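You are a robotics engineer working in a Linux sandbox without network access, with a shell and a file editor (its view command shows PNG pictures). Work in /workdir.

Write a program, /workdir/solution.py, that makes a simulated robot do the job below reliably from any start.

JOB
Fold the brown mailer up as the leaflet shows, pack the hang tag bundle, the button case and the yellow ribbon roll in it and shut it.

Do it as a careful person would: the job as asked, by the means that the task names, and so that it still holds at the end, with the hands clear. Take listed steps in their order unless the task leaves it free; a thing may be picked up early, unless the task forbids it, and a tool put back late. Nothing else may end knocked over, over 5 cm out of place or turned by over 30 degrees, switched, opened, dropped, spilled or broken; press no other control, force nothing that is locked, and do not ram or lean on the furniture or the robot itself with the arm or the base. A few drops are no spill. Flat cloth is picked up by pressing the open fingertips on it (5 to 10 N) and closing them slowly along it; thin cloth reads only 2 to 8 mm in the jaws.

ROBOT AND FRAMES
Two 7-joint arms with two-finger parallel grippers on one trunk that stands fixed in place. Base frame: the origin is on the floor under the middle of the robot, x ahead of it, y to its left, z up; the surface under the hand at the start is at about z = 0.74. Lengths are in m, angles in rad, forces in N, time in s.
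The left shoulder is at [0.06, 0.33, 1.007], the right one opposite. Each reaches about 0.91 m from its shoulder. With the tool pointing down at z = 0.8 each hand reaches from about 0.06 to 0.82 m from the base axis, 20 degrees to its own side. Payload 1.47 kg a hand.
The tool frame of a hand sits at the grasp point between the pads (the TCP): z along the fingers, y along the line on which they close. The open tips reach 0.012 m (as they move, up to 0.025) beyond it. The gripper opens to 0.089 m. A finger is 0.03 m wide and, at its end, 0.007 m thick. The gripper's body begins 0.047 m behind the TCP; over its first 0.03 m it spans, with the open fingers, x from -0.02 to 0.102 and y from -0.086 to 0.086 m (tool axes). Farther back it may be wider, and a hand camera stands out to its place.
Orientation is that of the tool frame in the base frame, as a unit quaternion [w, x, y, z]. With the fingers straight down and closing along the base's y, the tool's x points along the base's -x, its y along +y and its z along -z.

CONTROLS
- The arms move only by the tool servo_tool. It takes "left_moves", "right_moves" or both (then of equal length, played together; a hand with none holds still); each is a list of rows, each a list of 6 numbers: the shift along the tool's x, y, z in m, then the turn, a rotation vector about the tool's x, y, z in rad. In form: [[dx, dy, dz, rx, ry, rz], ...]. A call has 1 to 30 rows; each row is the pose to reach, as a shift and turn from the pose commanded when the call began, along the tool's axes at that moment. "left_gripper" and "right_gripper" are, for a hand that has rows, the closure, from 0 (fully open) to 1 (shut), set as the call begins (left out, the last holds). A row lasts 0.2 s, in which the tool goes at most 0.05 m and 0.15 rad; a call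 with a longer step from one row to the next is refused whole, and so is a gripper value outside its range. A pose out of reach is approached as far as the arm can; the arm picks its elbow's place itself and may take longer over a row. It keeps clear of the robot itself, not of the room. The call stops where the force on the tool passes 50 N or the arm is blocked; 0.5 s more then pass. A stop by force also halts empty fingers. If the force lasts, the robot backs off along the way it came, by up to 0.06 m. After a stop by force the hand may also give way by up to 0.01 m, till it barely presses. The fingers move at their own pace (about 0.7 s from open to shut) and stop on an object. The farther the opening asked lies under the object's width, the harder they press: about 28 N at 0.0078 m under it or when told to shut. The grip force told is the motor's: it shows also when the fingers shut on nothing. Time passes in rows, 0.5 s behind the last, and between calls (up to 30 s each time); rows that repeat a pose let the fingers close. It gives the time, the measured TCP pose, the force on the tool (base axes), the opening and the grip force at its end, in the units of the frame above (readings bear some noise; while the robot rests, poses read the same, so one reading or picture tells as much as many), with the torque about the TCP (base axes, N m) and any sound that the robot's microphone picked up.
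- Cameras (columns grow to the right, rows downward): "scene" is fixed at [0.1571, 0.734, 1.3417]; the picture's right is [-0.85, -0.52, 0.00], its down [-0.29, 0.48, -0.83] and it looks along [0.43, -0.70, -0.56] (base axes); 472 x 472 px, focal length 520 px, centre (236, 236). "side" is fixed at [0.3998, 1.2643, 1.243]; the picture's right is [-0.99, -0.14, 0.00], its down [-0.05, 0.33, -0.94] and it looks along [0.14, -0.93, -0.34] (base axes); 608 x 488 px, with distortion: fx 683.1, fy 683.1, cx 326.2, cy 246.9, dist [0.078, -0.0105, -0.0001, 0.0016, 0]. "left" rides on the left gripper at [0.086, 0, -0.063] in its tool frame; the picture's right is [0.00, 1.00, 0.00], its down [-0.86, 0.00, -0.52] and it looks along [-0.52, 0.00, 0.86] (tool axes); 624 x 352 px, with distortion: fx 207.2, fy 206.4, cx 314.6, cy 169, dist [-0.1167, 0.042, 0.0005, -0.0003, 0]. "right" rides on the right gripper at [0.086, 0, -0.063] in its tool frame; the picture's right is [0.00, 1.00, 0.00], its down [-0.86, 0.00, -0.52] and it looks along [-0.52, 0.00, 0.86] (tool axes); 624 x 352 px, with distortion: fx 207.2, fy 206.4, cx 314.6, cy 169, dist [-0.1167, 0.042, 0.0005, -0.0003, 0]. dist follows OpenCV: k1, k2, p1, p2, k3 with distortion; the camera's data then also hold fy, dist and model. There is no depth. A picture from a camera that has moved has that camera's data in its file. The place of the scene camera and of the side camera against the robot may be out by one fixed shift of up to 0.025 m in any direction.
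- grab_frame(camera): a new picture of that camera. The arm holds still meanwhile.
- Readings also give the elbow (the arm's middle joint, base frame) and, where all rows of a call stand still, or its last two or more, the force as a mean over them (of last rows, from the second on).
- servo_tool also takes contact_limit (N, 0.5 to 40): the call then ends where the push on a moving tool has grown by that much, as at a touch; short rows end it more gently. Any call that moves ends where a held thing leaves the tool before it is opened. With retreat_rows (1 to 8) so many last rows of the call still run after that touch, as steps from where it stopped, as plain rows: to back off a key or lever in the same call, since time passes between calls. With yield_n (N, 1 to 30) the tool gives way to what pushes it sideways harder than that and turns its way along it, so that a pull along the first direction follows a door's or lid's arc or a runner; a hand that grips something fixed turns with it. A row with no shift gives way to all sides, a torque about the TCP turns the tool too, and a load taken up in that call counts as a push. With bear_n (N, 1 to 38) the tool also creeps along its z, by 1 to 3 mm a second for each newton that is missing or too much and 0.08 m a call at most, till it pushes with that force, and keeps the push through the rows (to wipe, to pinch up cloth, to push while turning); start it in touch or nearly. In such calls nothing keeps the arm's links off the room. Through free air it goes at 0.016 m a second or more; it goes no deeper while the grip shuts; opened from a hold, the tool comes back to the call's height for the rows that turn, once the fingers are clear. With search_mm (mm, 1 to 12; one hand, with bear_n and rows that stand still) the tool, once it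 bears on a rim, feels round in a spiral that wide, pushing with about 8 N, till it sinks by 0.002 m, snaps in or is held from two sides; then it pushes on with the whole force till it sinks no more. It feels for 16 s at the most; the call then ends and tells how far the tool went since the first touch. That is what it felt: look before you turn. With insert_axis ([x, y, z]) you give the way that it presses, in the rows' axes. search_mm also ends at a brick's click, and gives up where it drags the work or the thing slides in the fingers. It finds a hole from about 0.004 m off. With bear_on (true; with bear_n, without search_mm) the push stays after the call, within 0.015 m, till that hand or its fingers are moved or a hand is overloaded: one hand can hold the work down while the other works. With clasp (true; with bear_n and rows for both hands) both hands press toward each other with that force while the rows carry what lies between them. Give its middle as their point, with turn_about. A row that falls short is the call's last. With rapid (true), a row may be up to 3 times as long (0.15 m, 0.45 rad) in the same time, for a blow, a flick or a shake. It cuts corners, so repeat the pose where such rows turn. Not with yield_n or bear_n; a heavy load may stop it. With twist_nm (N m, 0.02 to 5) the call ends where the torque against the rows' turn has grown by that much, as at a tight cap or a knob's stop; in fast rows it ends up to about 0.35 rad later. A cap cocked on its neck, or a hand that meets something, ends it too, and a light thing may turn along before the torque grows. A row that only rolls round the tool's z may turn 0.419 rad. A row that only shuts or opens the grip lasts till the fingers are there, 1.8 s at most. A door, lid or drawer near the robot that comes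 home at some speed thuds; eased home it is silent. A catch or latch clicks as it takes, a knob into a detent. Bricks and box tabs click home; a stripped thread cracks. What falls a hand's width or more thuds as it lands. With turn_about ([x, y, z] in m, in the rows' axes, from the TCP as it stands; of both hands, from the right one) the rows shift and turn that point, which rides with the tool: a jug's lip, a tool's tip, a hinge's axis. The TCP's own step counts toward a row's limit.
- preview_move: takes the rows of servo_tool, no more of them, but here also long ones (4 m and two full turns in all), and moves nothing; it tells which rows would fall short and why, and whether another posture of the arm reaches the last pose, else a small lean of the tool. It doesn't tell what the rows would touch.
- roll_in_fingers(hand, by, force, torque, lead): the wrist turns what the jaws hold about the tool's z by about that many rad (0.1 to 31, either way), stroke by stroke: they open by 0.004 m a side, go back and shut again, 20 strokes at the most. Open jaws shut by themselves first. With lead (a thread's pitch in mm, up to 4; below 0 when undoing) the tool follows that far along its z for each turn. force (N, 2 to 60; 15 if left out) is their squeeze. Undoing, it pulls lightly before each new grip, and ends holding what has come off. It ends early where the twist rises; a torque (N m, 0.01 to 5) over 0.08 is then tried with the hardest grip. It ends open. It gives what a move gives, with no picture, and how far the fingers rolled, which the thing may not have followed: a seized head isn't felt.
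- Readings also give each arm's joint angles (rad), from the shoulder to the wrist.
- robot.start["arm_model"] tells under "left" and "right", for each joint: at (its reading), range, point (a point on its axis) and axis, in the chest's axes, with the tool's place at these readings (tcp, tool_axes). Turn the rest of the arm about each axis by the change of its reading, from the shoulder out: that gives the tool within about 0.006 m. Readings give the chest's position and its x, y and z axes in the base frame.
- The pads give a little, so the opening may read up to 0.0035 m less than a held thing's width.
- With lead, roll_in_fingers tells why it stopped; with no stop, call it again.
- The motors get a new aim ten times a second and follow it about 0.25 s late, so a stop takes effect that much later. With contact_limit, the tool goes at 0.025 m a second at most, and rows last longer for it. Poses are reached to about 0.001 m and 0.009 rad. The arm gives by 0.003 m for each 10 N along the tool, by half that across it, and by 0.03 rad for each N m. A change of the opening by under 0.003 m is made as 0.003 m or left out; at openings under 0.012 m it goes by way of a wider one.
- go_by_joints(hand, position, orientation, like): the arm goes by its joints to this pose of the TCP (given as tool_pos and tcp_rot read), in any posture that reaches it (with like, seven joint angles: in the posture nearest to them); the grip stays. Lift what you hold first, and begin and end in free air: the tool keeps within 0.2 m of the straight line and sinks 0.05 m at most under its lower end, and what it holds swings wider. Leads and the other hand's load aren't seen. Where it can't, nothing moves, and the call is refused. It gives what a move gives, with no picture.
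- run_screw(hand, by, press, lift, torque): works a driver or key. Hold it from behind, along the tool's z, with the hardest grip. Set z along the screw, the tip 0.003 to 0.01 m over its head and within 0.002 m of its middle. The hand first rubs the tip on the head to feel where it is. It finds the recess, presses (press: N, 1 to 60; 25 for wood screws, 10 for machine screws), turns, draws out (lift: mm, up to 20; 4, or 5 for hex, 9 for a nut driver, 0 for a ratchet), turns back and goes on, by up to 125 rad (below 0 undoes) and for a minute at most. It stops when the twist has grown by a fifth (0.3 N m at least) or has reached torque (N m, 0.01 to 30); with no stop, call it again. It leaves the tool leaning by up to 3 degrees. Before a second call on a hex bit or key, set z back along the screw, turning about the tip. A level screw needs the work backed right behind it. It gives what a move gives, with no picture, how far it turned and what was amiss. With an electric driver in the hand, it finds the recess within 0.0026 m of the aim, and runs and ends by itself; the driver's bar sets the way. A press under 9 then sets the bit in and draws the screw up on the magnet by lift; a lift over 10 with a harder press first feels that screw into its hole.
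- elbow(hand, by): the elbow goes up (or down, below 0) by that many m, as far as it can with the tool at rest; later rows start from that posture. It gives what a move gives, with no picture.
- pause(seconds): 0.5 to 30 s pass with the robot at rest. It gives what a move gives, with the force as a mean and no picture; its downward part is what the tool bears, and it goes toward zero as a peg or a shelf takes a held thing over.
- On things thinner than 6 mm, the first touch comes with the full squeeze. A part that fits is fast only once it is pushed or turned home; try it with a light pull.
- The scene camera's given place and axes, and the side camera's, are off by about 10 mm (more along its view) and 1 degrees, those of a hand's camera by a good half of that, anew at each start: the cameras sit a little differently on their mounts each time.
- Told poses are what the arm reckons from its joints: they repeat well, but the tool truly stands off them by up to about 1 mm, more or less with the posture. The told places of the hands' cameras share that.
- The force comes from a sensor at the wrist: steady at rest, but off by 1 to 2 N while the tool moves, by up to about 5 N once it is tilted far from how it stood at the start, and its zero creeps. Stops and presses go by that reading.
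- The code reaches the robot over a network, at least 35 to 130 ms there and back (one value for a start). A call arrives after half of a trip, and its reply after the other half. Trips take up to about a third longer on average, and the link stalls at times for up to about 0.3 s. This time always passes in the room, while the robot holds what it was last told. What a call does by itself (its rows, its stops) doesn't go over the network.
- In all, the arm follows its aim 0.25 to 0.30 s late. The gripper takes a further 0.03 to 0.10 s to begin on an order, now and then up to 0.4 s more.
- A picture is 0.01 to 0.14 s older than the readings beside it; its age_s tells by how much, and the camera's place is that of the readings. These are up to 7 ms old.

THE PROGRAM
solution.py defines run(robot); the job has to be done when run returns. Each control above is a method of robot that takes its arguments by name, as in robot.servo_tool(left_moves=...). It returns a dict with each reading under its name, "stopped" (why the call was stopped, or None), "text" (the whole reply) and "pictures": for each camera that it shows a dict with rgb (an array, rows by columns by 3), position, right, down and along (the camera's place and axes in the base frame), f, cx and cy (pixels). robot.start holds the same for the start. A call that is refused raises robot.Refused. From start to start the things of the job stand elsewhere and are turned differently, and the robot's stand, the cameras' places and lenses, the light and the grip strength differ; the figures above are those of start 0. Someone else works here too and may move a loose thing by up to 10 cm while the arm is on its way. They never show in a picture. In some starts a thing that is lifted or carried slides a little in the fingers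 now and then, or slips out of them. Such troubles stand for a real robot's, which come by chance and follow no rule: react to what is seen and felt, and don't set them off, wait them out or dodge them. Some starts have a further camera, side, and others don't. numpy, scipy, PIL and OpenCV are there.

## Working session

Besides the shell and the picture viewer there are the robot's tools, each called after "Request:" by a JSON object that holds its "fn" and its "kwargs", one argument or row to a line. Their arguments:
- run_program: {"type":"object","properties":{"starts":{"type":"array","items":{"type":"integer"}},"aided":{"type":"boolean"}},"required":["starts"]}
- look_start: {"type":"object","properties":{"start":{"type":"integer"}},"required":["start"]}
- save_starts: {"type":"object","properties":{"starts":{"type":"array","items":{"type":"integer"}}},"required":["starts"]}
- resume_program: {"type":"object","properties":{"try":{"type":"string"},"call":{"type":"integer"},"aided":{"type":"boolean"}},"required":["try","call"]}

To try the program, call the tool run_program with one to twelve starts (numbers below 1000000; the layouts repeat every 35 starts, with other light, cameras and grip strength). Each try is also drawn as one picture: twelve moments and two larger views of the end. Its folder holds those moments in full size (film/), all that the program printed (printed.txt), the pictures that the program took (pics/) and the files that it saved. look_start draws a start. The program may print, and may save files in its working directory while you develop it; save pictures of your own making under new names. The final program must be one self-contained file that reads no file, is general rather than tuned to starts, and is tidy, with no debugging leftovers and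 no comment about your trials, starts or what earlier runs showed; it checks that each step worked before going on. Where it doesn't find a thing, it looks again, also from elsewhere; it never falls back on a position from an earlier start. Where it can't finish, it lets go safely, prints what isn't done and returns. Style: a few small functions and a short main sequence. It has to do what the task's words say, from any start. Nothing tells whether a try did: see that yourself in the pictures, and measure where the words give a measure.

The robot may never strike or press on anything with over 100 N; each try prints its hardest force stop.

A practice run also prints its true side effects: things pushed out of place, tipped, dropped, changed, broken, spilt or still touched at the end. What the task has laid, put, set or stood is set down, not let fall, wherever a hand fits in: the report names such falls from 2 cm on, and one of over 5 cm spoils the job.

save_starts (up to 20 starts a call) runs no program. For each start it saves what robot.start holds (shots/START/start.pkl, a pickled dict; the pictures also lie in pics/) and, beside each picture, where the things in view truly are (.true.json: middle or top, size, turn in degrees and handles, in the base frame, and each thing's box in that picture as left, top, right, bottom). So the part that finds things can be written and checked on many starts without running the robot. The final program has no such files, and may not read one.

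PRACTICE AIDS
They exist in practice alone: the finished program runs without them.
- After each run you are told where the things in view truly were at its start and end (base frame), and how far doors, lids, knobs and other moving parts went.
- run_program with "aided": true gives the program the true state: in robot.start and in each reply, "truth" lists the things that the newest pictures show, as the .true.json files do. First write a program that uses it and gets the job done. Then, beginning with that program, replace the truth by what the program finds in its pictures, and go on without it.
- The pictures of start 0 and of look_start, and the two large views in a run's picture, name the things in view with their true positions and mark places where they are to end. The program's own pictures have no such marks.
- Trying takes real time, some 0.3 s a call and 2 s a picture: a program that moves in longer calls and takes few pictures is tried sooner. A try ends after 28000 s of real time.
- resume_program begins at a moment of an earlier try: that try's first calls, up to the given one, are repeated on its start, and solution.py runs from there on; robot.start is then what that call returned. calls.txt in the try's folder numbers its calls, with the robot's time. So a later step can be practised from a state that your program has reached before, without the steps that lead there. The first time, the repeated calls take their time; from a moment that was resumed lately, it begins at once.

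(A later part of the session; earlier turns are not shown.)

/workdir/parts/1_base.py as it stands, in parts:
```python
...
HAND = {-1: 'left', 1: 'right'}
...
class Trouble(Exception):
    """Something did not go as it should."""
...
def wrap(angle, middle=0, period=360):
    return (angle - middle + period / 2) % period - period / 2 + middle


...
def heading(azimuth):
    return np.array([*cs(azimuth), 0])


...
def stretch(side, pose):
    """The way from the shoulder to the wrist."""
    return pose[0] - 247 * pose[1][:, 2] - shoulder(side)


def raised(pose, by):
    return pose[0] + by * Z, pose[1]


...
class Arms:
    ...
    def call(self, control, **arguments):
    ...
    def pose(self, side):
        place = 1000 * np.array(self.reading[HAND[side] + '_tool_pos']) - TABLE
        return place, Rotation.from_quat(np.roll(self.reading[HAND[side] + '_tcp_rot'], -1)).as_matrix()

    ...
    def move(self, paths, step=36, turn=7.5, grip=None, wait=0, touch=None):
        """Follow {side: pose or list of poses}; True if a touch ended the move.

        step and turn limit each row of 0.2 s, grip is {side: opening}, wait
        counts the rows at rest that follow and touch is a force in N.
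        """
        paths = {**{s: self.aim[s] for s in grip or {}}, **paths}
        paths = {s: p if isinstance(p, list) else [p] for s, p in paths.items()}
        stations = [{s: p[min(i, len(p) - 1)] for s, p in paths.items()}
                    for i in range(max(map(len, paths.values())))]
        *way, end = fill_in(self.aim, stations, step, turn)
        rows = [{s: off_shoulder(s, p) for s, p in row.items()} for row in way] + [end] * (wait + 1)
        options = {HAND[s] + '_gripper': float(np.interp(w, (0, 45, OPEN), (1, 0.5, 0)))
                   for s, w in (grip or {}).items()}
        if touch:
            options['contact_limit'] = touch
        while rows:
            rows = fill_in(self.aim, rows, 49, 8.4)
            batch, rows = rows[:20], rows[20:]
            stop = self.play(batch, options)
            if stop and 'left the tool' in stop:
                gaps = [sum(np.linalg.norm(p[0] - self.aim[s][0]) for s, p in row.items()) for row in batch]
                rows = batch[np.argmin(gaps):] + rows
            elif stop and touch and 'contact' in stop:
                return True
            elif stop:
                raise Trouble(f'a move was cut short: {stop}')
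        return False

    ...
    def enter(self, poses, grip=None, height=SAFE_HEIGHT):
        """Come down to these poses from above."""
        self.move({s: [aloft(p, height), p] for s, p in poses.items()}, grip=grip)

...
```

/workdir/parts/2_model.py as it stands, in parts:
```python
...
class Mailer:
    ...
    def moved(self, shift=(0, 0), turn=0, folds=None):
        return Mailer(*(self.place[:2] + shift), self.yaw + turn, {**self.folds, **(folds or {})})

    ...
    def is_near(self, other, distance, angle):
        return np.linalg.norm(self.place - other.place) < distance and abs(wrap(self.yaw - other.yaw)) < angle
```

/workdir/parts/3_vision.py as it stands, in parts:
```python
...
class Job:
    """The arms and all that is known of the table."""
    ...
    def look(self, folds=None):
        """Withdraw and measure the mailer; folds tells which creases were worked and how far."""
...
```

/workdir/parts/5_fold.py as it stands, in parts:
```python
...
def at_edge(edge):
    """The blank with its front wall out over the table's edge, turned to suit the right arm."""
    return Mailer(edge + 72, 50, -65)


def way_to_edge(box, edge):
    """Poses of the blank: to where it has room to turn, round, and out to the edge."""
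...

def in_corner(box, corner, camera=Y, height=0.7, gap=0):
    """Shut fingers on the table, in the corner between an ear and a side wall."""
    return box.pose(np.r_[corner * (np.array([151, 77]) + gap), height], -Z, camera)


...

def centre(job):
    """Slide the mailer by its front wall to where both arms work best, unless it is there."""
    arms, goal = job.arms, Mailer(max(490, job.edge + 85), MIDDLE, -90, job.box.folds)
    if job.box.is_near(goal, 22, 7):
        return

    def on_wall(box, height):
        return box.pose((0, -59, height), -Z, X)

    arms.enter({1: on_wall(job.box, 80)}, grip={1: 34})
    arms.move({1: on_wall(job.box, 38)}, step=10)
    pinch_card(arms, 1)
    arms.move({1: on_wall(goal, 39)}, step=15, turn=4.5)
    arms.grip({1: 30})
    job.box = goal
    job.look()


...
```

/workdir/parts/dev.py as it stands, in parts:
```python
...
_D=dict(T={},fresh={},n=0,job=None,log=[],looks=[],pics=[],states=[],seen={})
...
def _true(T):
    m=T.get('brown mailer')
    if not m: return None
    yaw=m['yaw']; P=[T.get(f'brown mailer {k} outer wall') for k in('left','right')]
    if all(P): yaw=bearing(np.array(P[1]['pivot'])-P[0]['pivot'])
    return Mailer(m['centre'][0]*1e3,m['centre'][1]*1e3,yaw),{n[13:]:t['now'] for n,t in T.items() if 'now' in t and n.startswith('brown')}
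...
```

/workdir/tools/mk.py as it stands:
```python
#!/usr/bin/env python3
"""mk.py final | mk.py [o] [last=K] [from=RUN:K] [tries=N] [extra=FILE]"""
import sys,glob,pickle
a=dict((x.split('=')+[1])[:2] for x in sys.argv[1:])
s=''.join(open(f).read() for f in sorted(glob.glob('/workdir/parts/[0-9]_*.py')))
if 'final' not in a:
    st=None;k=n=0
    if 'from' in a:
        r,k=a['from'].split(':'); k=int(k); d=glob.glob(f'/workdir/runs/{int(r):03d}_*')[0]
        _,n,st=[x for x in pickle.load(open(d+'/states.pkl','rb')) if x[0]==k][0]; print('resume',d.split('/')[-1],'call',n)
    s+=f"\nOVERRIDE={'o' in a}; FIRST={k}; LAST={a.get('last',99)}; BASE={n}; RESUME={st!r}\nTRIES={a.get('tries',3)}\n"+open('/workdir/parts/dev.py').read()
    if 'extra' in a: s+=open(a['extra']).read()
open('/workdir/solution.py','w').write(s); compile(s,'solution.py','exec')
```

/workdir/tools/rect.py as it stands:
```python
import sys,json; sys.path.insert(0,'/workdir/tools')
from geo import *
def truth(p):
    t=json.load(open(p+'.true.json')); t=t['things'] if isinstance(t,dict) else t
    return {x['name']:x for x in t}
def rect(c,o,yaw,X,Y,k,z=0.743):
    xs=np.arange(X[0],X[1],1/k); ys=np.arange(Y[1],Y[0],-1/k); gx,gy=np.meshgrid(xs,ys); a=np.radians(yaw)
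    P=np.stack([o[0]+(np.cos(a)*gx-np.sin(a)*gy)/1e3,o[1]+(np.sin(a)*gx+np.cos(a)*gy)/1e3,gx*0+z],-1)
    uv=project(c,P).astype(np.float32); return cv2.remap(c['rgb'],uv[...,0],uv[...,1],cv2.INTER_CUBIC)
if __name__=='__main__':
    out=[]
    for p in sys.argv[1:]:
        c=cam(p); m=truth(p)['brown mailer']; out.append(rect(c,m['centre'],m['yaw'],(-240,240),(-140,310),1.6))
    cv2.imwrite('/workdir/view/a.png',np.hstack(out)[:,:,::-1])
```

```bash
cd /workdir && cat exp/common.py | head -150; grep -n "cage\|corner" -r exp/*.py src/*.py | head -20
```

```text
def ang(b,name): return b.T['brown mailer '+name]['now']
def lean(a,az): c,s=cs(a); ca,sa=cs(az); return np.array([-s*ca,-s*sa,-c])
def hd(az): return (*cs(az),0)
def fing(b,p,ln,az,cam,tool=(0,0,TIP)): return b.pose(p,lean(ln,az),hd(cam),tool)
def front_pose(b,X,th,ln,push=0):
    c,s=cs(th); u=np.array([0,-c,s]); v=np.array([0,s,c]); cl,sl=cs(ln); Z=np.array([0,sl,-cl]); f=np.array([0,cl,sl])
    H=np.array([X,-59+push,1.5])
    if th<90-ln: p=H+63*u-1.5*v+14*Z-6.3*f
    else: p=H+49*u-(1.5+5*abs(f@v))*v
    return b.pose(p,Z,(-1,0,0))
def hook(b,th,rho,X,ln,az,gap=0,edge=-77):
    c,s=cs(th); u=np.array([0,c,s]); v=np.array([0,-s,c]); Z=lean(ln,az); R=axes(Z,hd(az-90))
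    d=np.clip((X-edge)/max(Z[0],0.1),0,35)
    pts=np.array([(x,y*(5+k/12),-k) for x in(-15,15) for y in(-1,1) for k in(0,d)])@R.T
    return b.pose(np.array([X,59,1.5])+rho*u-(1.5+gap+(pts@v).max())*v,Z,R[:,0])
def wall_grip(b,s,X,th,r=28,up=0,w=0):
    c,si=cs(th); u=np.array([0,-c,si])
    return b.pose(np.array([X,-59,1.5+up])+r*u,-u,(s,0,0))
def yaw(b): return np.degrees(np.arctan2(b.M[1,0],b.M[0,0]))
def cage(b,goal,gyaw,k=1):
    y0=yaw(b); dy=(gyaw-y0+180)%360-180; G=np.array([*goal,740.])
    def P(s,t,z,out=0):
        M=Rz(y0+dy*t); return b.o+(G-b.o)*t+M@(s*(151+out),s*k*(77+out),z+TIP),M@axes(D,(0,-1,0))
    b.go({s:P(s,0,12,8) for s in HAND},grip={-1:0,1:0})
    b.go({s:P(s,0,0,8) for s in HAND},v=4,tag='down')
    b.go({s:P(s,0,0) for s in HAND},v=3,tag='in')
    b.go({s:[P(s,t,0) for t in np.linspace(0,1,6)[1:]] for s in HAND},v=10,tag='drag')
    b.go({s:[P(s,1,1,4),P(s,1,30,4)] for s in HAND}); b.snap('left'); b.sync()
def stage0(b):
    b.go({s:(b.cmd[s][0]-(0,0,150),DOWN) for s in HAND},grip={-1:0,1:0})
    cage(b,(287+97,50),-65)
    b.go({s:b.shifted(s,(0,0,70)) for s in HAND})
def hold_pose(b,s,z): return b.pose((s*190,0,z),lean(15,90-90*s),(s,0,0),(15,0,ext(70)))
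def hold(b,s):
    b.go({s:hold_pose(b,s,12)},v=25,grip={s:70}); b.go({s:hold_pose(b,s,-6.5)},v=4,tag='hold')
def press_back(b,X,z): return fing(b,(X,18,z),24,90,180)
def stage1(b):
    X=-30
    b.go({-1:press_back(b,X,40),1:front_pose(b,X,60,25,-70)},grip={-1:0,1:0}); b.joints()
    b.go({-1:press_back(b,X,10)})
    b.go({-1:press_back(b,X,-2.5)},v=4,tag='hold')
    b.go({1:[front_pose(b,X,20,25,-14),front_pose(b,X,0,25,-12)]},v=20)
    b.go({1:front_pose(b,X,0,25,1)},v=4,tag='edge')
    b.go({1:[front_pose(b,X,t,25,1) for t in(5,10,15)]},v=4,tag='15')
    b.go({1:[front_pose(b,X,t,l,2) for t,l in((20,28),(25,32),(30,36),(35,40),(40,45),(50,45),(60,45),(70,45),(80,45),(90,45),(100,45))]},v=6,wait=10,tag='100'); b.joints()
    b.go({1:[front_pose(b,X,t,45) for t in range(90,59,-10)]+[front_pose(b,X,60,45,-25)]},v=12,tag='back')
    b.go({1:b.shifted(1,(20,0,50)),-1:b.shifted(-1,(0,0,60))},tag='clear'); b.sync()
def stage2(b):
    F=ang(b,'front wall')
    def press(th,r=34): c,s=cs(th); return fing(b,(30,-59-r*c+6.5*s,2+r*s),0,0,0)
    b.go({1:fing(b,(30,-70,90),0,0,0),-1:hook(b,30,200,-190,55,190)}); b.joints()
    b.go({1:press(F+10),-1:hook(b,26,195,-165,55,190)},v=20)
    b.go({1:[press(t) for t in np.linspace(F,0,5)]},v=6,tag='see-saw')
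    b.go({-1:hook(b,26,195,-48,55,190)},v=20,tag='in'); b.joints()
    b.go({1:[press(20),press(40),fing(b,(30,-70,90),0,0,0)]},v=8,tag='let')
    b.go({1:fing(b,(20,-5,60),18,-45,0)},v=20)
    b.go({1:fing(b,(20,-5,10),18,-45,0)},v=10)
    b.go({1:fing(b,(20,-5,-1.5),18,-45,0)},v=4,tag='hold')
    b.go({-1:[lid_pose(b,t) for t in range(32,97,8)]},v=18,wait=10,tag='96')
    b.go({-1:[lid_pose(b,t) for t in range(88,23,-8)]},v=25,tag='24')
    b.go({-1:b.shifted(-1,(-120,0,0)),1:b.shifted(1,(0,0,80))},tag='clear'); b.sync()
def lid_pose(b,t,X=-48): return hook(b,t,198,X,np.interp(t,(26,80,120,150),(55,50,35,25)),np.interp(t,(26,80,120,150),(190,175,135,120)))
def stage3(b):
    X=-30
    b.go({-1:b.shifted(-1,(0,0,100)),1:front_pose(b,X,60,45,-50)})
    b.go({-1:press_back(b,X,100)}); b.go({-1:press_back(b,X,10)})
    b.go({-1:press_back(b,X,-2.5),1:front_pose(b,X,30,45,-10)},v=5,tag='hold')
    b.go({1:[front_pose(b,X,t,45,2) for t in range(30,141,10)]+[front_pose(b,X,149,45,2)]},v=6,wait=40,tag='149'); b.joints()
    b.go({1:[front_pose(b,X,t,45) for t in range(140,69,-10)]+[front_pose(b,X,70,45,-25)]},v=12,tag='back')
    b.go({1:b.shifted(1,(20,0,70)),-1:b.shifted(-1,(0,0,100))},tag='clear'); b.sync()
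def stage4(b):
    p,R=lid_pose(b,28,-165)
    b.go({-1:(p+(0,0,90),R),1:hold_pose(b,1,110)},grip={1:70}); b.go({-1:(p,R)}); hold(b,1)
    b.go({-1:lid_pose(b,28)},v=20,tag='in')
    b.go({-1:[lid_pose(b,t) for t in range(32,153,8)]},v=18,wait=40,tag='152'); b.joints()
    b.go({-1:[lid_pose(b,t) for t in range(144,71,-8)]},v=25,tag='72'); b.snap('side')
    b.go({-1:b.shifted(-1,(-110,0,0)),1:b.shifted(1,(0,0,40))},tag='clear'); b.sync()
def shift_box(b,goal,gyaw,s=1):
    b.go({s:wall_grip(b,s,0,90,90)},grip={s:40}); b.go({s:wall_grip(b,s,0,90,30)},v=15)
    b.go({},grip={s:0},wait=4,tag='grip')
    b.o=np.array([*goal,740.]); b.M=Rz(gyaw)
    b.go({s:wall_grip(b,s,0,90,30,1)},v=15,w=0.08,tag='moved')
    b.go({},grip={s:40},wait=3); b.go({s:wall_grip(b,s,0,90,90)}); b.sync()
def ear_pose(b,s,k,phi,gap=0,r=38,z=6,back=0):
    c,si=cs(phi); e=np.array([s*c,-k*si,0]); n=np.array([s*si,k*c,0])
    az=np.interp(phi,(0,45,90,150),(15,0,-20,-50) if k>0 else (-30,-25,-20,-15)); Z=lean(np.interp(phi,(0,90,150),(45,42,36)),az)*(s,1,1); x=np.array(hd(az+90))*(s,1,1)
    R=axes(Z,x); pts=np.array([(i*15,j*5,0) for i in(-1,1) for j in(-1,1)])@R.T
    wt=np.exp(-(pts@n)/2); c=wt@pts/wt.sum()
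    p=np.array([s*90,k*60,0])+(r-c@e)*e+(1.5+gap-(pts@n).min())*n; p[2]=z-pts[:,2].min()
    return b.pose(p-back*R[:,2],Z,x)
def ear(b,s,k,top,dwell=30):
    b.go({s:ear_pose(b,s,k,-15,12,back=75)},grip={s:0}); b.go({s:ear_pose(b,s,k,-15,12)},v=20)
    b.go({s:[ear_pose(b,s,k,t) for t in np.linspace(-5,90,8)]},v=10,tag='90')
    b.go({s:[ear_pose(b,s,k,t) for t in np.linspace(100,top,6)]},v=8,wait=dwell,tag=str(top)); b.joints()
    b.go({s:[ear_pose(b,s,k,t) for t in np.linspace(top,75,6)]},v=12)
    b.go({s:ear_pose(b,s,k,75,back=90)},tag='out')
def home(b,*sides):
    H={s:(np.array([420,-280.*s,980]),Rz(180)@DOWN) for s in sides}
    b.go(H)
    for s in sides:
        p,R=H[s]; b.call('go_by_joints',hand=HAND[s],position=list(p/1e3),orientation=list(np.roll(Rot.from_matrix(R).as_quat(),1)),like=[0.14,-0.37,0,2.37,0,1.14,0.14])
def stage5(b):
    b.go({1:b.shifted(1,(20,0,80))}); home(b,1,-1)
    shift_box(b,(490,0),-90); home(b,1)
    for s in(1,-1):
        b.go({-s:hold_pose(b,-s,100),s:ear_pose(b,s,1,-15,12,back=120)},grip={-s:70,s:0}); hold(b,-s)
        for k in(1,-1): ear(b,s,k,150 if k>0 else 144)
        b.go({-s:b.shifted(-s,(0,0,100)),s:b.shifted(s,(s*60,0,30))},tag='done'); b.sync(); home(b,1,-1)
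def front_grip(b,s,up=0,roll=0,back=0):
    R=Ry(s*roll); Z=lean(25,90-90*s)
    return b.pose(R@(np.array([s*52,-59,34])-back*Z)+(0,0,up),R@Z,(s,0,0))
def roll_pose(b,s,A,L,w,y=-28,g=35):
    c,si=cs(L)
    return b.pose((s*(A[0]-c*w/2),y,A[1]+si*w/2),Ry(s*L)@lean(g,-90),(0,1,0),(-15,0,ext(w)))
def roll_side(b,s,first):
    def arc(beta,r=112): c,si=cs(beta); return roll_pose(b,s,(93.3+r*c+3.4,1.5+r*si-5),55,0)
    b.go({-s:front_grip(b,-s,back=70),s:roll_pose(b,s,(260,70),55,0)},grip={-s:40,s:0})
    b.go({-s:front_grip(b,-s),s:roll_pose(b,s,(250,22),55,0)},v=15); b.go({},grip={-s:0},wait=4,tag='grip')
    b.go({-s:front_grip(b,-s,35,8)},v=8,tag='lift'); b.joints()
    b.go({s:roll_pose(b,s,(203,22),55,0)},v=10,tag='under')
    b.go({-s:front_grip(b,-s),s:arc(23)},v=8,tag='down')
    b.go({s:[arc(t) for t in range(30,91,10)]},v=12,tag='90')
    b.go({s:arc(88,100)},v=12)
    b.go({s:roll_pose(b,s,(131,54),55,48)},grip={s:48},v=20,wait=2,tag='open')
    b.go({s:roll_pose(b,s,(100,52),55,48)},v=6,tag='in')
    b.go({s:[roll_pose(b,s,(x,z),L,48) for x,L,z in((98.5,40,51),(97.5,27,50))]},v=6,w=0.07,tag='27')
    if first: upright(b,s)
    roll_end(b,s,first)
def upright(b,s):
    b.go({},grip={-s:30},wait=3,tag='let'); b.go({-s:front_grip(b,-s,back=70)})
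    b.go({-s:[lid_pose(b,110,-200),lid_pose(b,68,-200),lid_pose(b,68)]},grip={-s:0},tag='behind')
    b.go({-s:[lid_pose(b,t) for t in(80,90,98)]},v=10,tag='upright')
def roll_end(b,s,first):
    b.go({s:[roll_pose(b,s,(96.5,z),L,48) for L,z in((14,49),(0,47))]},v=6,w=0.07,tag='0')
    b.go({s:roll_pose(b,s,(96,25),0,48,-22,28)},v=5,tag='25')
    for w,z in((38,19),(30,14),(24,11),(17,11),(10,11)):
        b.go({s:roll_pose(b,s,(96,z),0,w,-22,28)},grip={s:w},v=10,wait=2,tag='w%d'%w)
    b.go({},grip={s:24},wait=4)
    if first: b.go({-s:[lid_pose(b,75),lid_pose(b,75,-200)]})
    b.go({s:b.shifted(s,(0,-30,70))})
    press_top(b,s)
def press_top(b,s):
    P=lambda z,y=-4: b.pose((s*90,y,z),lean(25,-90),(0,1,0),(-15,0,TIP))
    b.go({s:P(80)},grip={s:0},wait=2)
    b.go({s:P(70)})
    for z in (60,58,56,54,52): b.go({s:P(z)},v=3,wait=2,tag='z%d'%z)
    b.go({s:P(90)},tag='up')
def poke(b,P,n,Z,x,gap=0):
    """fingertip against a face through P with outward normal n"""
    R=axes(Z,x); pts=np.array([(i*15,j*5.5,0) for i in(-1,1) for j in(-1,1)])@R.T
exp/common.py:20:def cage(b,goal,gyaw,k=1):
exp/common.py:31:    cage(b,(287+97,50),-65)
exp/e8.py:8:    for name,Z,T,p in [('flat',D,(0,0,TIP),(190,10)),('corner',(0.3,0,-1),(0.015,0,TIP),(200,10)),('outer',(0,0.3,-1),(0,-0.005,TIP),(190,10))]:
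exp/e8.py:9:        if name=='corner': Z=(-0.3,0,-1); T=(-0.015,0,TIP)
```

View /workdir/runs/048_start33/film.png

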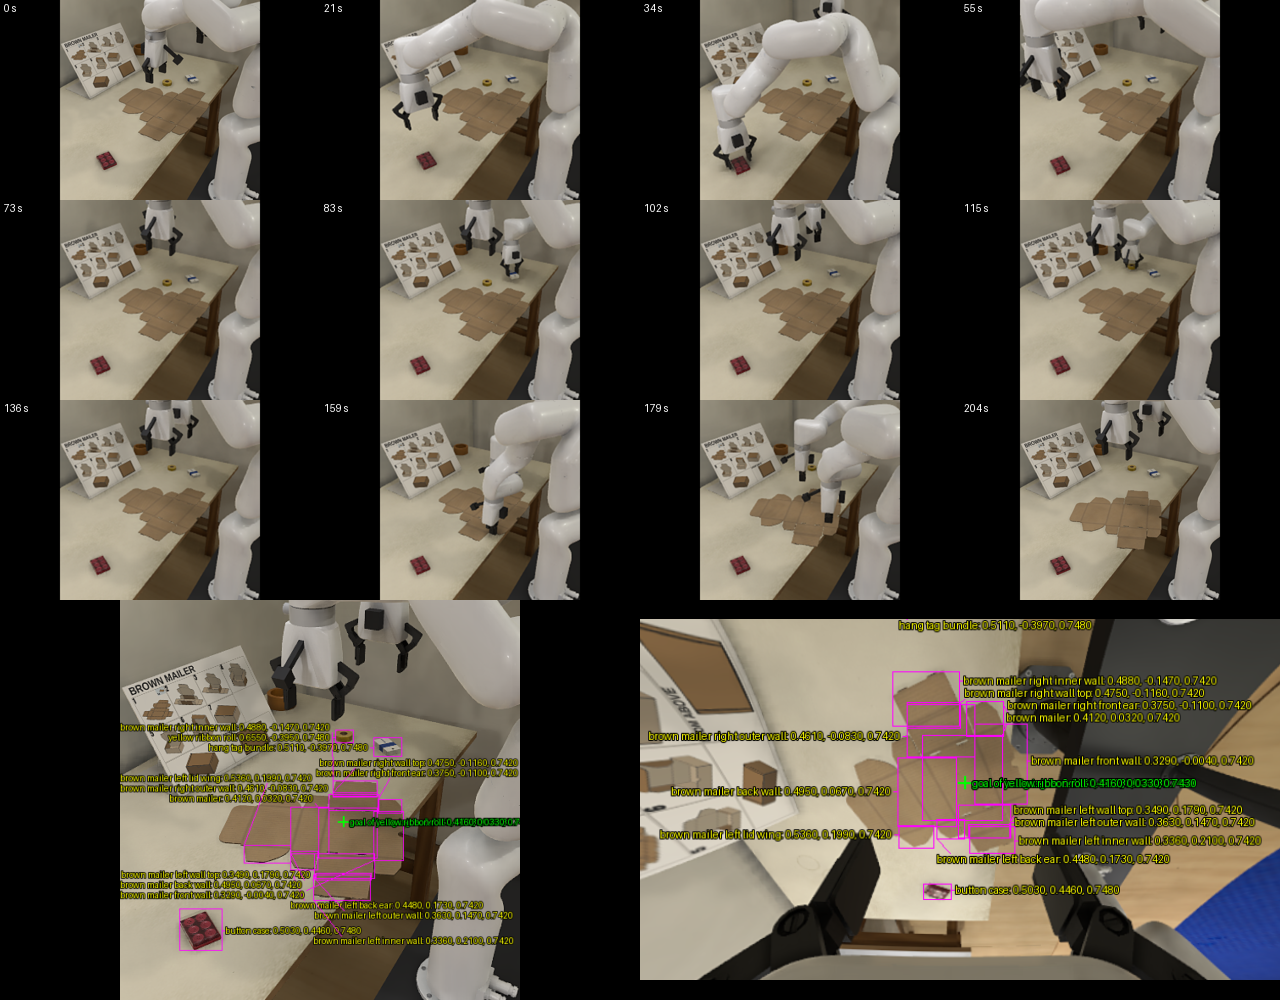

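```bash
cd /workdir && grep -n "TIP\b\|def ext" src/devlib.py | head -5; ls runs/048_start33/pics | grep png | wc -l; ls -la --time-style=full-iso runs/048_start33 | head -12; for r in 047 040 030; do d=$(ls -d runs/${r}_*); echo $d; tail -1 $d/calls.txt; ls -la --time-style=full-iso $d | sed -n 4,8p; done; grep -l "drag" runs/*/printed.txt | head -3; grep -h -B3 -A1 "drag" $(grep -l "drag" runs/*/printed.txt | tail -1) | cut -c1-260
```

```text
16:def ext(w): return 55*np.sqrt(1-((w/2-9)/55)**2)-29.8
17:TIP=ext(0)
45:    def pose(b,p,z,x,tool=(0,0,TIP)):
47:    def at(b,s,tool=(0,0,TIP)):
30
total 8968
drwxr-xr-x  4 agent agent    4096 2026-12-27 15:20:54.043512891 +0000 .
drwxr-xr-x 48 agent agent    4096 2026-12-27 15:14:57.715501185 +0000 ..
-rw-r--r--  1 agent agent    2863 1970-01-01 00:00:00.000000000 +0000 calls.txt
drwxr-xr-x  2 agent agent    4096 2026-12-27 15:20:54.011512890 +0000 film
-rw-r--r--  1 agent agent 1147859 1970-01-01 00:00:00.000000000 +0000 film.png
-rw-r--r--  1 agent agent    5391 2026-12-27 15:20:27.792447719 +0000 log.txt
-rw-r--r--  1 agent agent 7935970 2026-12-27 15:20:27.792984727 +0000 looks.pkl
drwxr-xr-x  2 agent agent    4096 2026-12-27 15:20:21.843353273 +0000 pics
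-rw-r--r--  1 agent agent    1366 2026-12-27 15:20:22.667511861 +0000 printed.txt
-rw-r--r--  1 agent agent   56783 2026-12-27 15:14:57.726310690 +0000 solution.py
-rw-r--r--  1 agent agent     823 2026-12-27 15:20:27.792571902 +0000 states.pkl
runs/047_start33
322 663.0 s grab_frame
-rw-r--r--  1 agent agent   7292 1970-01-01 00:00:00.000000000 +0000 calls.txt
drwxr-xr-x  2 agent agent   4096 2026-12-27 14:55:48.907463442 +0000 film
-rw-r--r--  1 agent agent 769379 1970-01-01 00:00:00.000000000 +0000 film.png
drwxr-xr-x  2 agent agent   4096 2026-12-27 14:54:48.197423229 +0000 pics
-rw-r--r--  1 agent agent   2727 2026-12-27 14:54:46.207461382 +0000 printed.txt
runs/040_start33
248 506.4 s grab_frame
-rw-r--r--  1 agent agent   5578 1970-01-01 00:00:00.000000000 +0000 calls.txt
drwxr-xr-x  2 agent agent   4096 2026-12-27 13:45:48.991325458 +0000 film
-rw-r--r--  1 agent agent 868560 1970-01-01 00:00:00.000000000 +0000 film.png
drwxr-xr-x  2 agent agent   4096 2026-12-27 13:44:37.724396550 +0000 pics
-rw-r--r--  1 agent agent   1728 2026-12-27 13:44:35.915323057 +0000 printed.txt
runs/030_start33
42 111.9 s servo_tool
-rw-r--r--  1 agent agent     868 1970-01-01 00:00:00.000000000 +0000 calls.txt
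drwxr-xr-x  2 agent agent    4096 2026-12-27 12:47:45.507211011 +0000 film
-rw-r--r--  1 agent agent 1134137 1970-01-01 00:00:00.000000000 +0000 film.png
drwxr-xr-x  2 agent agent    4096 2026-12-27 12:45:42.057125255 +0000 pics
-rw-r--r--  1 agent agent    1992 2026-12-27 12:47:35.571210685 +0000 printed.txt
runs/012_start33/printed.txt
runs/013_start33/printed.txt
runs/016_start33/printed.txt
  frame [428.  -4.] -92.1
#3 down| l[-159  -85    0]F[-0.1 -0.   0.3]w0 r[158  84   0]F[-0.3 -0.   0.6]w0 m[0 0 1]y-92t0 
#4 in| l[-152  -78    0]F[-1.1 -0.7  0.2]w0 r[151  77   0]F[1.7 0.8 0. ]w0 m[ 0 -1  1]y-92t0 
#5 drag| l[-152 -183    0]F[0. 0. 0.]w0 r[46 92  2]F[2.1 0.6 4.6]w0 m[-57 -41   2]y-67t0 eLF-3
  frame [390.  54.] -67.3
```

```bash
cd /workdir && python3 - <<'E'
import re
p='parts/1_base.py'; s=open(p).read()
s=s.replace("elif stop and touch and 'contact' in stop:","elif stop and touch and 'as was asked' in stop:")
open(p,'w').write(s)
E
cat > exp/x1.py <<'E'
def _tb(job):
    job.arms.call('grab_frame',camera='side'); t=_true(_D['fresh'])[0]; job.box=t; return t
def _run(robot):
    job=Job(robot); arms=job.arms
    job.box=_true(_D['T'])[0]
    corner=np.array((1,1))
    arms.enter({s:in_corner(job.box,s*corner,Y*1,40,8) for s in HAND},grip={-1:0,1:0})
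    for gap,h in((3,0.7),(3,-0.5),(3,-1.5),(0,-1.5)):
        for sh,tn in(((-40,0),0),((40,0),0),((0,0),15),((0,0),-15)):
            b=_tb(job); g=b.moved(sh,tn)
            cage=lambda bs,**k:{s:[in_corner(x,s*corner,Y,**k) for x in bs] for s in HAND}
            arms.move(cage([b],height=12,gap=8)); arms.move(cage([b],height=h,gap=gap),step=4)
            arms.move(cage([b.moved(np.array(sh)*t,tn*t) for t in(.33,.66,1)],height=h,gap=gap),step=13)
            F=[b.turn.T@arms.reading[HAND[s]+'_wrist_force'] for s in HAND]; z=[arms.pose(s)[0][2]-24.46 for s in HAND]
            e=_tb(job); print(gap,h,sh,tn,'lag',(b.turn.T@(e.place-g.place))[:2],round(wrap(e.yaw-g.yaw),1),*F,np.array(z))
            arms.move(cage([g],height=12,gap=gap+3))
E
tools/mk.py o extra=exp/x1.py
```

```text
(no output)
```

Request:
{"fn": "run_program", "kwargs": {
  "starts": [33],
  "aided": true
}}

```text
start 33: the program ran to its end; ended at 90 s after 98 calls; force stops 0; side effects: none; picture: runs/049_start33/film.png
truly, at the start (base frame, m): brown mailer middle [0.428, -0.004, 0.741], turned -92.0 degrees; hang tag bundle middle [0.49, -0.325, 0.748], turned -37.0 degrees; brown mailer inside top [0.432, -0.005, 0.743], turned -92.0 degrees; button case middle [0.498, 0.416, 0.748], turned 152.0 degrees; yellow ribbon roll middle [0.59, -0.217, 0.748], turned -40.0 degrees; brown mailer left wall top middle [0.434, 0.155, 0.741], turned to 0.0 degrees (shut 90.0, open 0.0); brown mailer left outer wall middle [0.433, 0.12, 0.741], turned to -0.0 degrees (shut 90.0, open 0.0); brown mailer left inner wall middle [0.435, 0.19, 0.741], turned to 0.0 degrees (shut 90.0, open 0.0); brown mailer left back ear middle [0.521, 0.108, 0.741], turned to 0.0 degrees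 (shut 90.0, open 0.0); brown mailer left front ear middle [0.343, 0.115, 0.741], turned to -0.0 degrees (shut 90.0, open 0.0); brown mailer right inner wall middle [0.42, -0.198, 0.741], turned to 0.0 degrees (shut 90.0, open 0.0); brown mailer right wall top middle [0.421, -0.164, 0.741], turned to 0.0 degrees (shut 90.0, open 0.0); brown mailer back wall middle [0.518, -0.008, 0.741], turned to -0.0 degrees (shut 90.0, open 0.0); brown mailer right outer wall middle [0.423, -0.129, 0.741], turned to -0.0 degrees (shut 90.0, open 0.0); brown mailer front wall middle [0.337, -0.001, 0.741], turned to 0.0 degrees (shut 90.0, open 0.0); brown mailer left lid wing middle [0.612, 0.094, 0.741], turned to 0.0 degrees (shut 90.0, open 0.0)
truly, at the end (base frame, m): brown mailer middle [0.436, 0.019, 0.742], turned -107.0 degrees; hang tag bundle middle [0.49, -0.325, 0.748], turned -37.0 degrees; brown mailer inside top [0.44, 0.018, 0.743], turned -107.0 degrees; button case middle [0.498, 0.416, 0.748], turned 152.0 degrees; yellow ribbon roll middle [0.59, -0.217, 0.748], turned -40.0 degrees; brown mailer left front ear middle [0.386, 0.156, 0.742], turned to 0.4 degrees (shut 90.0, open 0.0); brown mailer right back ear middle [0.486, -0.119, 0.742], turned to 0.2 degrees (shut 90.0, open 0.0); brown mailer right wall top middle [0.388, -0.134, 0.742], turned to 0.1 degrees (shut 90.0, open 0.0); brown mailer left wall top middle [0.484, 0.171, 0.742], turned to 0.1 degrees (shut 90.0, open 0.0); brown mailer right outer wall middle [0.399, -0.1, 0.741], turned to -0.0 degrees (shut 90.0, open 0.0); brown mailer left outer wall middle [0.474, 0.138, 0.742], turned to 0.0 degrees (shut 90.0, open 0.0); brown mailer right inner wall middle [0.378, -0.166, 0.742],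 turned to 0.0 degrees (shut 90.0, open 0.0); brown mailer left inner wall middle [0.494, 0.204, 0.742], turned to 0.0 degrees (shut 90.0, open 0.0); brown mailer right lid wing middle [0.576, -0.136, 0.742], turned to 0.0 degrees (shut 90.0, open 0.0); brown mailer front wall middle [0.35, 0.046, 0.742], turned to 0.0 degrees (shut 90.0, open 0.0); brown mailer back wall middle [0.523, -0.008, 0.742], turned to -0.0 degrees (shut 90.0, open 0.0)
truly, parts that move: brown mailer left wall top turns from 90 (shut) to 0 (open) degrees: 0 at the start, 0 to 0.1 on the way, 0.1 at the end; brown mailer left outer wall turns from 90 (shut) to 0 (open) degrees: -0 at the start, -0 to -0 on the way, 0 at the end; brown mailer left inner wall turns from 90 (shut) to 0 (open) degrees: 0 at the start, 0 to 0 on the way, 0 at the end; brown mailer left back ear turns from 90 (shut) to 0 (open) degrees: 0 at the start, 0 to 0 on the way, 0 at the end; brown mailer left front ear turns from 90 (shut) to 0 (open) degrees: -0 at the start, -0.1 to 0.7 on the way, 0.4 at the end; brown mailer right inner wall turns from 90 (shut) to 0 (open) degrees: 0 at the start, 0 to 0 on the way, 0 at the end; brown mailer right wall top turns from 90 (shut) to 0 (open) degrees: 0 at the start, 0 to 0.1 on the way, 0.1 at the end; brown mailer back wall turns from 90 (shut) to 0 (open) degrees: -0 at the start, -0.1 to -0 on the way, -0 at the end
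3 0.7 (-40, 0) 0 lag [ 0.5 14. ] -3.4 [0.2 1.9 3.3] [0.1 1.8 4.1] [2.4 2.8]
3 0.7 (40, 0) 0 lag [ -1.  -11.1] -2.5 [ 0.8 -2.3  5.6] [ 0.1 -2.   3.8] [2.3 2.2]
3 0.7 (0, 0) 15 lag [-0.3  2. ] -4.8 [-0.8  1.9  4.2] [ 1.7 -2.5  5.7] [2.7 2.2]
3 0.7 (0, 0) -15 lag [-5.   1.2] 1.4 [-0.1  0.   0.4] [ 0.1 -0.  -0.1] [0.2 0.8]
3 -0.5 (-40, 0) 0 lag [0.2 9.2] -1.9 [-0.2  1.1  2.1] [1.  1.1 1.7] [-0.2 -0.1]
3 -0.5 (40, 0) 0 lag [-1.1 -8.5] -1.6 [ 0.4 -1.3  3.1] [ 1.4 -1.7  3.1] [ 0.2 -0.1]
3 -0.5 (0, 0) 15 lag [-1.2  0.7] -1.3 [-0.6 -0.3  0.6] [ 2.1 -1.   3.2] [-0.2 -0.3]
3 -0.5 (0, 0) -15 lag [-5.   0.9] 1.7 [ 0.1 -2.   3. ] [ 0.3 -0.4  0.9] [-0.1 -0.3]
3 -1.5 (-40, 0) 0 lag [-0.3  9.2] -1.6 [-2.3  1.   3.7] [0.9 2.3 3.2] [-0.2 -0.3]
3 -1.5 (40, 0) 0 lag [-0.6 -8.5] -1.8 [-0.5 -2.   3.6] [ 0.9 -2.7  4.2] [-0.4 -0.2]
3 -1.5 (0, 0) 15 lag [-0.3  1. ] -1.5 [-1.2  0.8  3. ] [ 2.5 -1.7  4.1] [-0.1 -0.3]
3 -1.5 (0, 0) -15 lag [-5.1  1.6] 1.5 [ 0.2 -2.   3.3] [-0.5  1.5  2.8] [-0.3 -0.3]
0 -1.5 (-40, 0) 0 lag [-0.3  1. ] 0.3 [-2.9  0.8  3. ] [1.1 2.7 3.4] [-0.1 -0.4]
0 -1.5 (40, 0) 0 lag [-0.6 -1.3] -0.1 [-0.8 -2.6  4.2] [ 2.2 -2.1  4.4] [-0.2 -0.3]
0 -1.5 (0, 0) 15 lag [0. 0.] 0.4 [-1.7  0.2  3.5] [ 2.7 -1.1  3.8] [-0.2 -0.3]
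0 -1.5 (0, 0) -15 lag [-1.  1.] 0.6 [-0.5 -3.9  6.1] [0.3 1.6 2.8] [-0.4 -0.2]
```

```bash
cd /workdir && cat tools/plan.py
```

```text
import sys,glob; sys.path.insert(0,'tools')
from rect import truth
exec(open('solution.py').read())
E={0:365,1:365,2:415,3:365,4:315,5:265,6:265,7:265,8:315,9:365,10:315,11:415,12:265,13:315,14:265,15:265,16:365,17:315,18:365,19:315,20:315,21:315,22:365,23:265,24:315,25:265,26:415,27:315,28:315,29:315,30:365,31:365,32:465,33:315,34:365}
for i in range(35):
    T={}
    for p in glob.glob(f'shots/{i}/pics/*.true.json'): T.update(truth(p[:-10]))
    m=T['brown mailer']; b=Mailer(m['centre'][0]*1e3,m['centre'][1]*1e3,m['yaw']); out=[]
    class J: box=b; edge=E[i]
    g=[]
    for n in THINGS:
        p=np.r_[np.array(T[n]['centre'][:2])*1e3,0]; s,az,t=best_grip(n,p,T[n]['yaw']); g.append(f"{n[:3]}{'P' if room_left(J,p)<-12 else ' '}({s},{az:.0f},{t},{wrap(az-T[n]['yaw'],0,180) if 'rib' not in n else 0:.0f})")
    for k in range(6):
        if b.is_near(at_edge(E[i]),9,4): break
        way=way_to_edge(b,E[i]); c=max(np.array([(1,1),(1,-1),(-1,1),(-1,-1)]),key=lambda c:len(stroke(way,c))); w=stroke(way,c)
        if len(w)<2: out.append('STUCK'); break
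        out.append(f"{w[-1].yaw-b.yaw:.0f}"); b=w[-1]
    print(i,E[i],out,*g)
```

```bash
cd /workdir && python3 - <<'E'
p='parts/5_fold.py'; s=open(p).read()
a=s.index("def in_corner("); b=s.index("def centre(job)")
new='''def in_corner(box, corner, camera=Y, height=-1.8, gap=0.5):
    """Shut fingers on the table, in the corner between an ear and a side wall."""
    return box.pose(np.r_[corner * (np.array([151, 77]) + gap), height], -Z, camera)


def over_edge(path, edge):
    """Ease the fingers up where their path comes back onto the table."""
    return [raised(b, 2.3 * (abs(b[0][0] - edge) < 40 and b[0][0] > a[0][0])) for a, b in zip(path, path[1:])]


def stroke(way, corner):
    """As much of the way as the arms can go with the right hand in this corner."""
    for n, box in enumerate(way):
        poses = {s: in_corner(box, s * corner) for s in HAND}
        reach = [np.linalg.norm(stretch(s, poses[s])) for s in HAND]
        apart = poses[-1][0][1] - poses[1][0][1]
        if abs(box.yaw - way[0].yaw) > 92 or apart < 45 or min(reach) < 240 or max(reach) > 700:
            return way[:n]
    return way


def drag_to_edge(job):
    """Slide the flat blank between two fingertips, in as many strokes as it takes."""
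    arms = job.arms
    for _ in range(8):
        if job.box.is_near(at_edge(job.edge), 9, 4):
            return
        way = way_to_edge(job.box, job.edge)
        corner = max(np.array([(1, 1), (1, -1), (-1, 1), (-1, -1)]), key=lambda c: len(stroke(way, c)))
        way = stroke(way, corner)
        if len(way) < 2:
            raise Trouble('the blank is out of reach')
        cameras = {s: Y * np.sign(way[len(way) // 2].turn[:, 1] @ heading(25 * s)) for s in HAND}

        def cage(box, **place):
            return {s: in_corner(box, s * corner, cameras[s], **place) for s in HAND}

        arms.enter(cage(way[0], height=24, gap=8), grip={-1: 0, 1: 0})
        if not arms.move(cage(way[0], height=4, gap=8), step=4, touch=5):
            arms.move({s: [cage(way[0], gap=8)[s], cage(way[0])[s]] for s in HAND}, step=3)
            arms.move({s: over_edge([cage(box)[s] for box in way], job.edge) for s in HAND}, step=13)
            arms.move(cage(way[-1], height=2, gap=4))
            job.box = way[-1]
        job.look()
    raise Trouble('the blank did not get to the edge of the table')


'''
s=s[:a]+new+s[b:]
open(p,'w').write(s)
E
tools/mk.py final; python3 tools/plan.py
```

```text
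0 365 ['48'] but (-1,-83,10,0) hanP(1,61,10,0) yelP(1,59,-10,0)
1 365 ['23'] but (-1,-54,10,0) hanP(1,92,10,0) yelP(1,105,10,0)
2 415 ['18'] but (-1,-118,10,0) hanP(1,-27,10,0) yelP(1,100,10,0)
3 365 ['35'] butP(-1,-22,10,0) hanP(1,-6,10,0) yelP(1,107,10,0)
4 315 ['68'] but (-1,47,10,0) hanP(1,52,10,-0) yelP(1,103,10,0)
5 265 ['-5'] butP(-1,-99,10,0) hanP(1,4,10,0) yelP(1,101,10,0)
6 265 ['88', '44'] but (-1,32,10,0) hanP(1,107,10,0) yelP(1,95,10,0)
7 265 ['60'] butP(-1,16,10,0) han (1,110,10,0) yelP(1,91,10,0)
8 315 ['7'] butP(-1,-95,10,0) hanP(1,56,10,0) yelP(1,90,10,0)
9 365 ['-74', '-49'] butP(-1,-70,10,0) hanP(1,32,-10,0) yelP(1,96,10,0)
10 315 ['80'] butP(-1,16,10,0) hanP(1,58,10,-0) yelP(1,95,10,0)
11 415 ['59', '88', '15'] butP(-1,35,-10,-0) hanP(1,-42,10,0) yelP(1,94,10,0)
12 265 ['-57'] butP(-1,-43,10,0) hanP(1,-16,10,0) yelP(1,97,10,0)
13 315 ['-87', '-83'] butP(-1,-135,10,0) hanP(1,-0,10,0) yelP(1,108,10,0)
14 265 ['51'] butP(-1,-128,10,0) hanP(1,47,10,0) yelP(1,101,10,0)
15 265 ['17'] butP(-1,-66,10,0) hanP(1,133,10,-0) yelP(1,78,-20,0)
16 365 ['9'] butP(-1,-82,10,0) han (1,129,10,0) yel (1,97,10,0)
17 315 ['63'] but (-1,-118,10,-0) hanP(1,151,10,0) yelP(1,94,10,0)
18 365 ['-28'] butP(-1,-96,10,0) hanP(1,14,10,0) yelP(1,109,10,0)
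19 315 ['84'] butP(-1,-92,10,0) hanP(1,105,10,-0) yelP(1,96,10,0)
20 315 ['16'] butP(-1,-127,10,0) hanP(1,20,10,0) yel (1,91,10,0)
21 315 ['-92', '-53'] but (-1,48,10,0) hanP(1,142,10,0) yelP(1,105,10,0)
22 365 ['-44', '-64', '-49'] but (-1,-49,10,0) hanP(1,68,-10,0) yelP(1,101,10,0)
23 265 ['33'] butP(-1,-50,10,0) hanP(1,155,10,0) yelP(1,98,10,0)
24 315 ['-2'] butP(-1,-38,10,0) hanP(1,55,10,0) yelP(1,91,10,0)
25 265 ['-22'] butP(-1,-55,10,-0) han (1,109,10,0) yelP(1,105,10,0)
26 415 ['16'] but (-1,19,10,0) hanP(-1,-49,-45,0) yelP(1,97,10,0)
27 315 ['-3'] butP(-1,-30,10,0) hanP(1,51,10,0) yelP(1,125,10,0)
28 315 ['-20'] butP(-1,-143,10,0) hanP(1,11,10,0) yelP(1,106,10,0)
29 315 ['26'] but (-1,-93,10,0) hanP(1,19,10,0) yelP(1,99,10,0)
30 365 ['4'] butP(-1,-13,10,-0) hanP(1,66,10,0) yel (1,97,10,0)
31 365 ['29'] butP(-1,-60,10,0) hanP(1,-26,-20,0) yelP(1,100,10,0)
32 465 ['41'] butP(-1,-50,10,-0) han (1,104,10,0) yelP(1,-1,-20,0)
33 315 ['27'] but (-1,-28,10,0) hanP(1,-37,10,0) yelP(1,100,10,0)
34 365 ['-4'] but (-1,13,10,-0) hanP(1,4,-20,-0) yelP(1,95,10,0)
```

```bash
cd /workdir && tools/mk.py o tries=1
```

```text
(no output)
```

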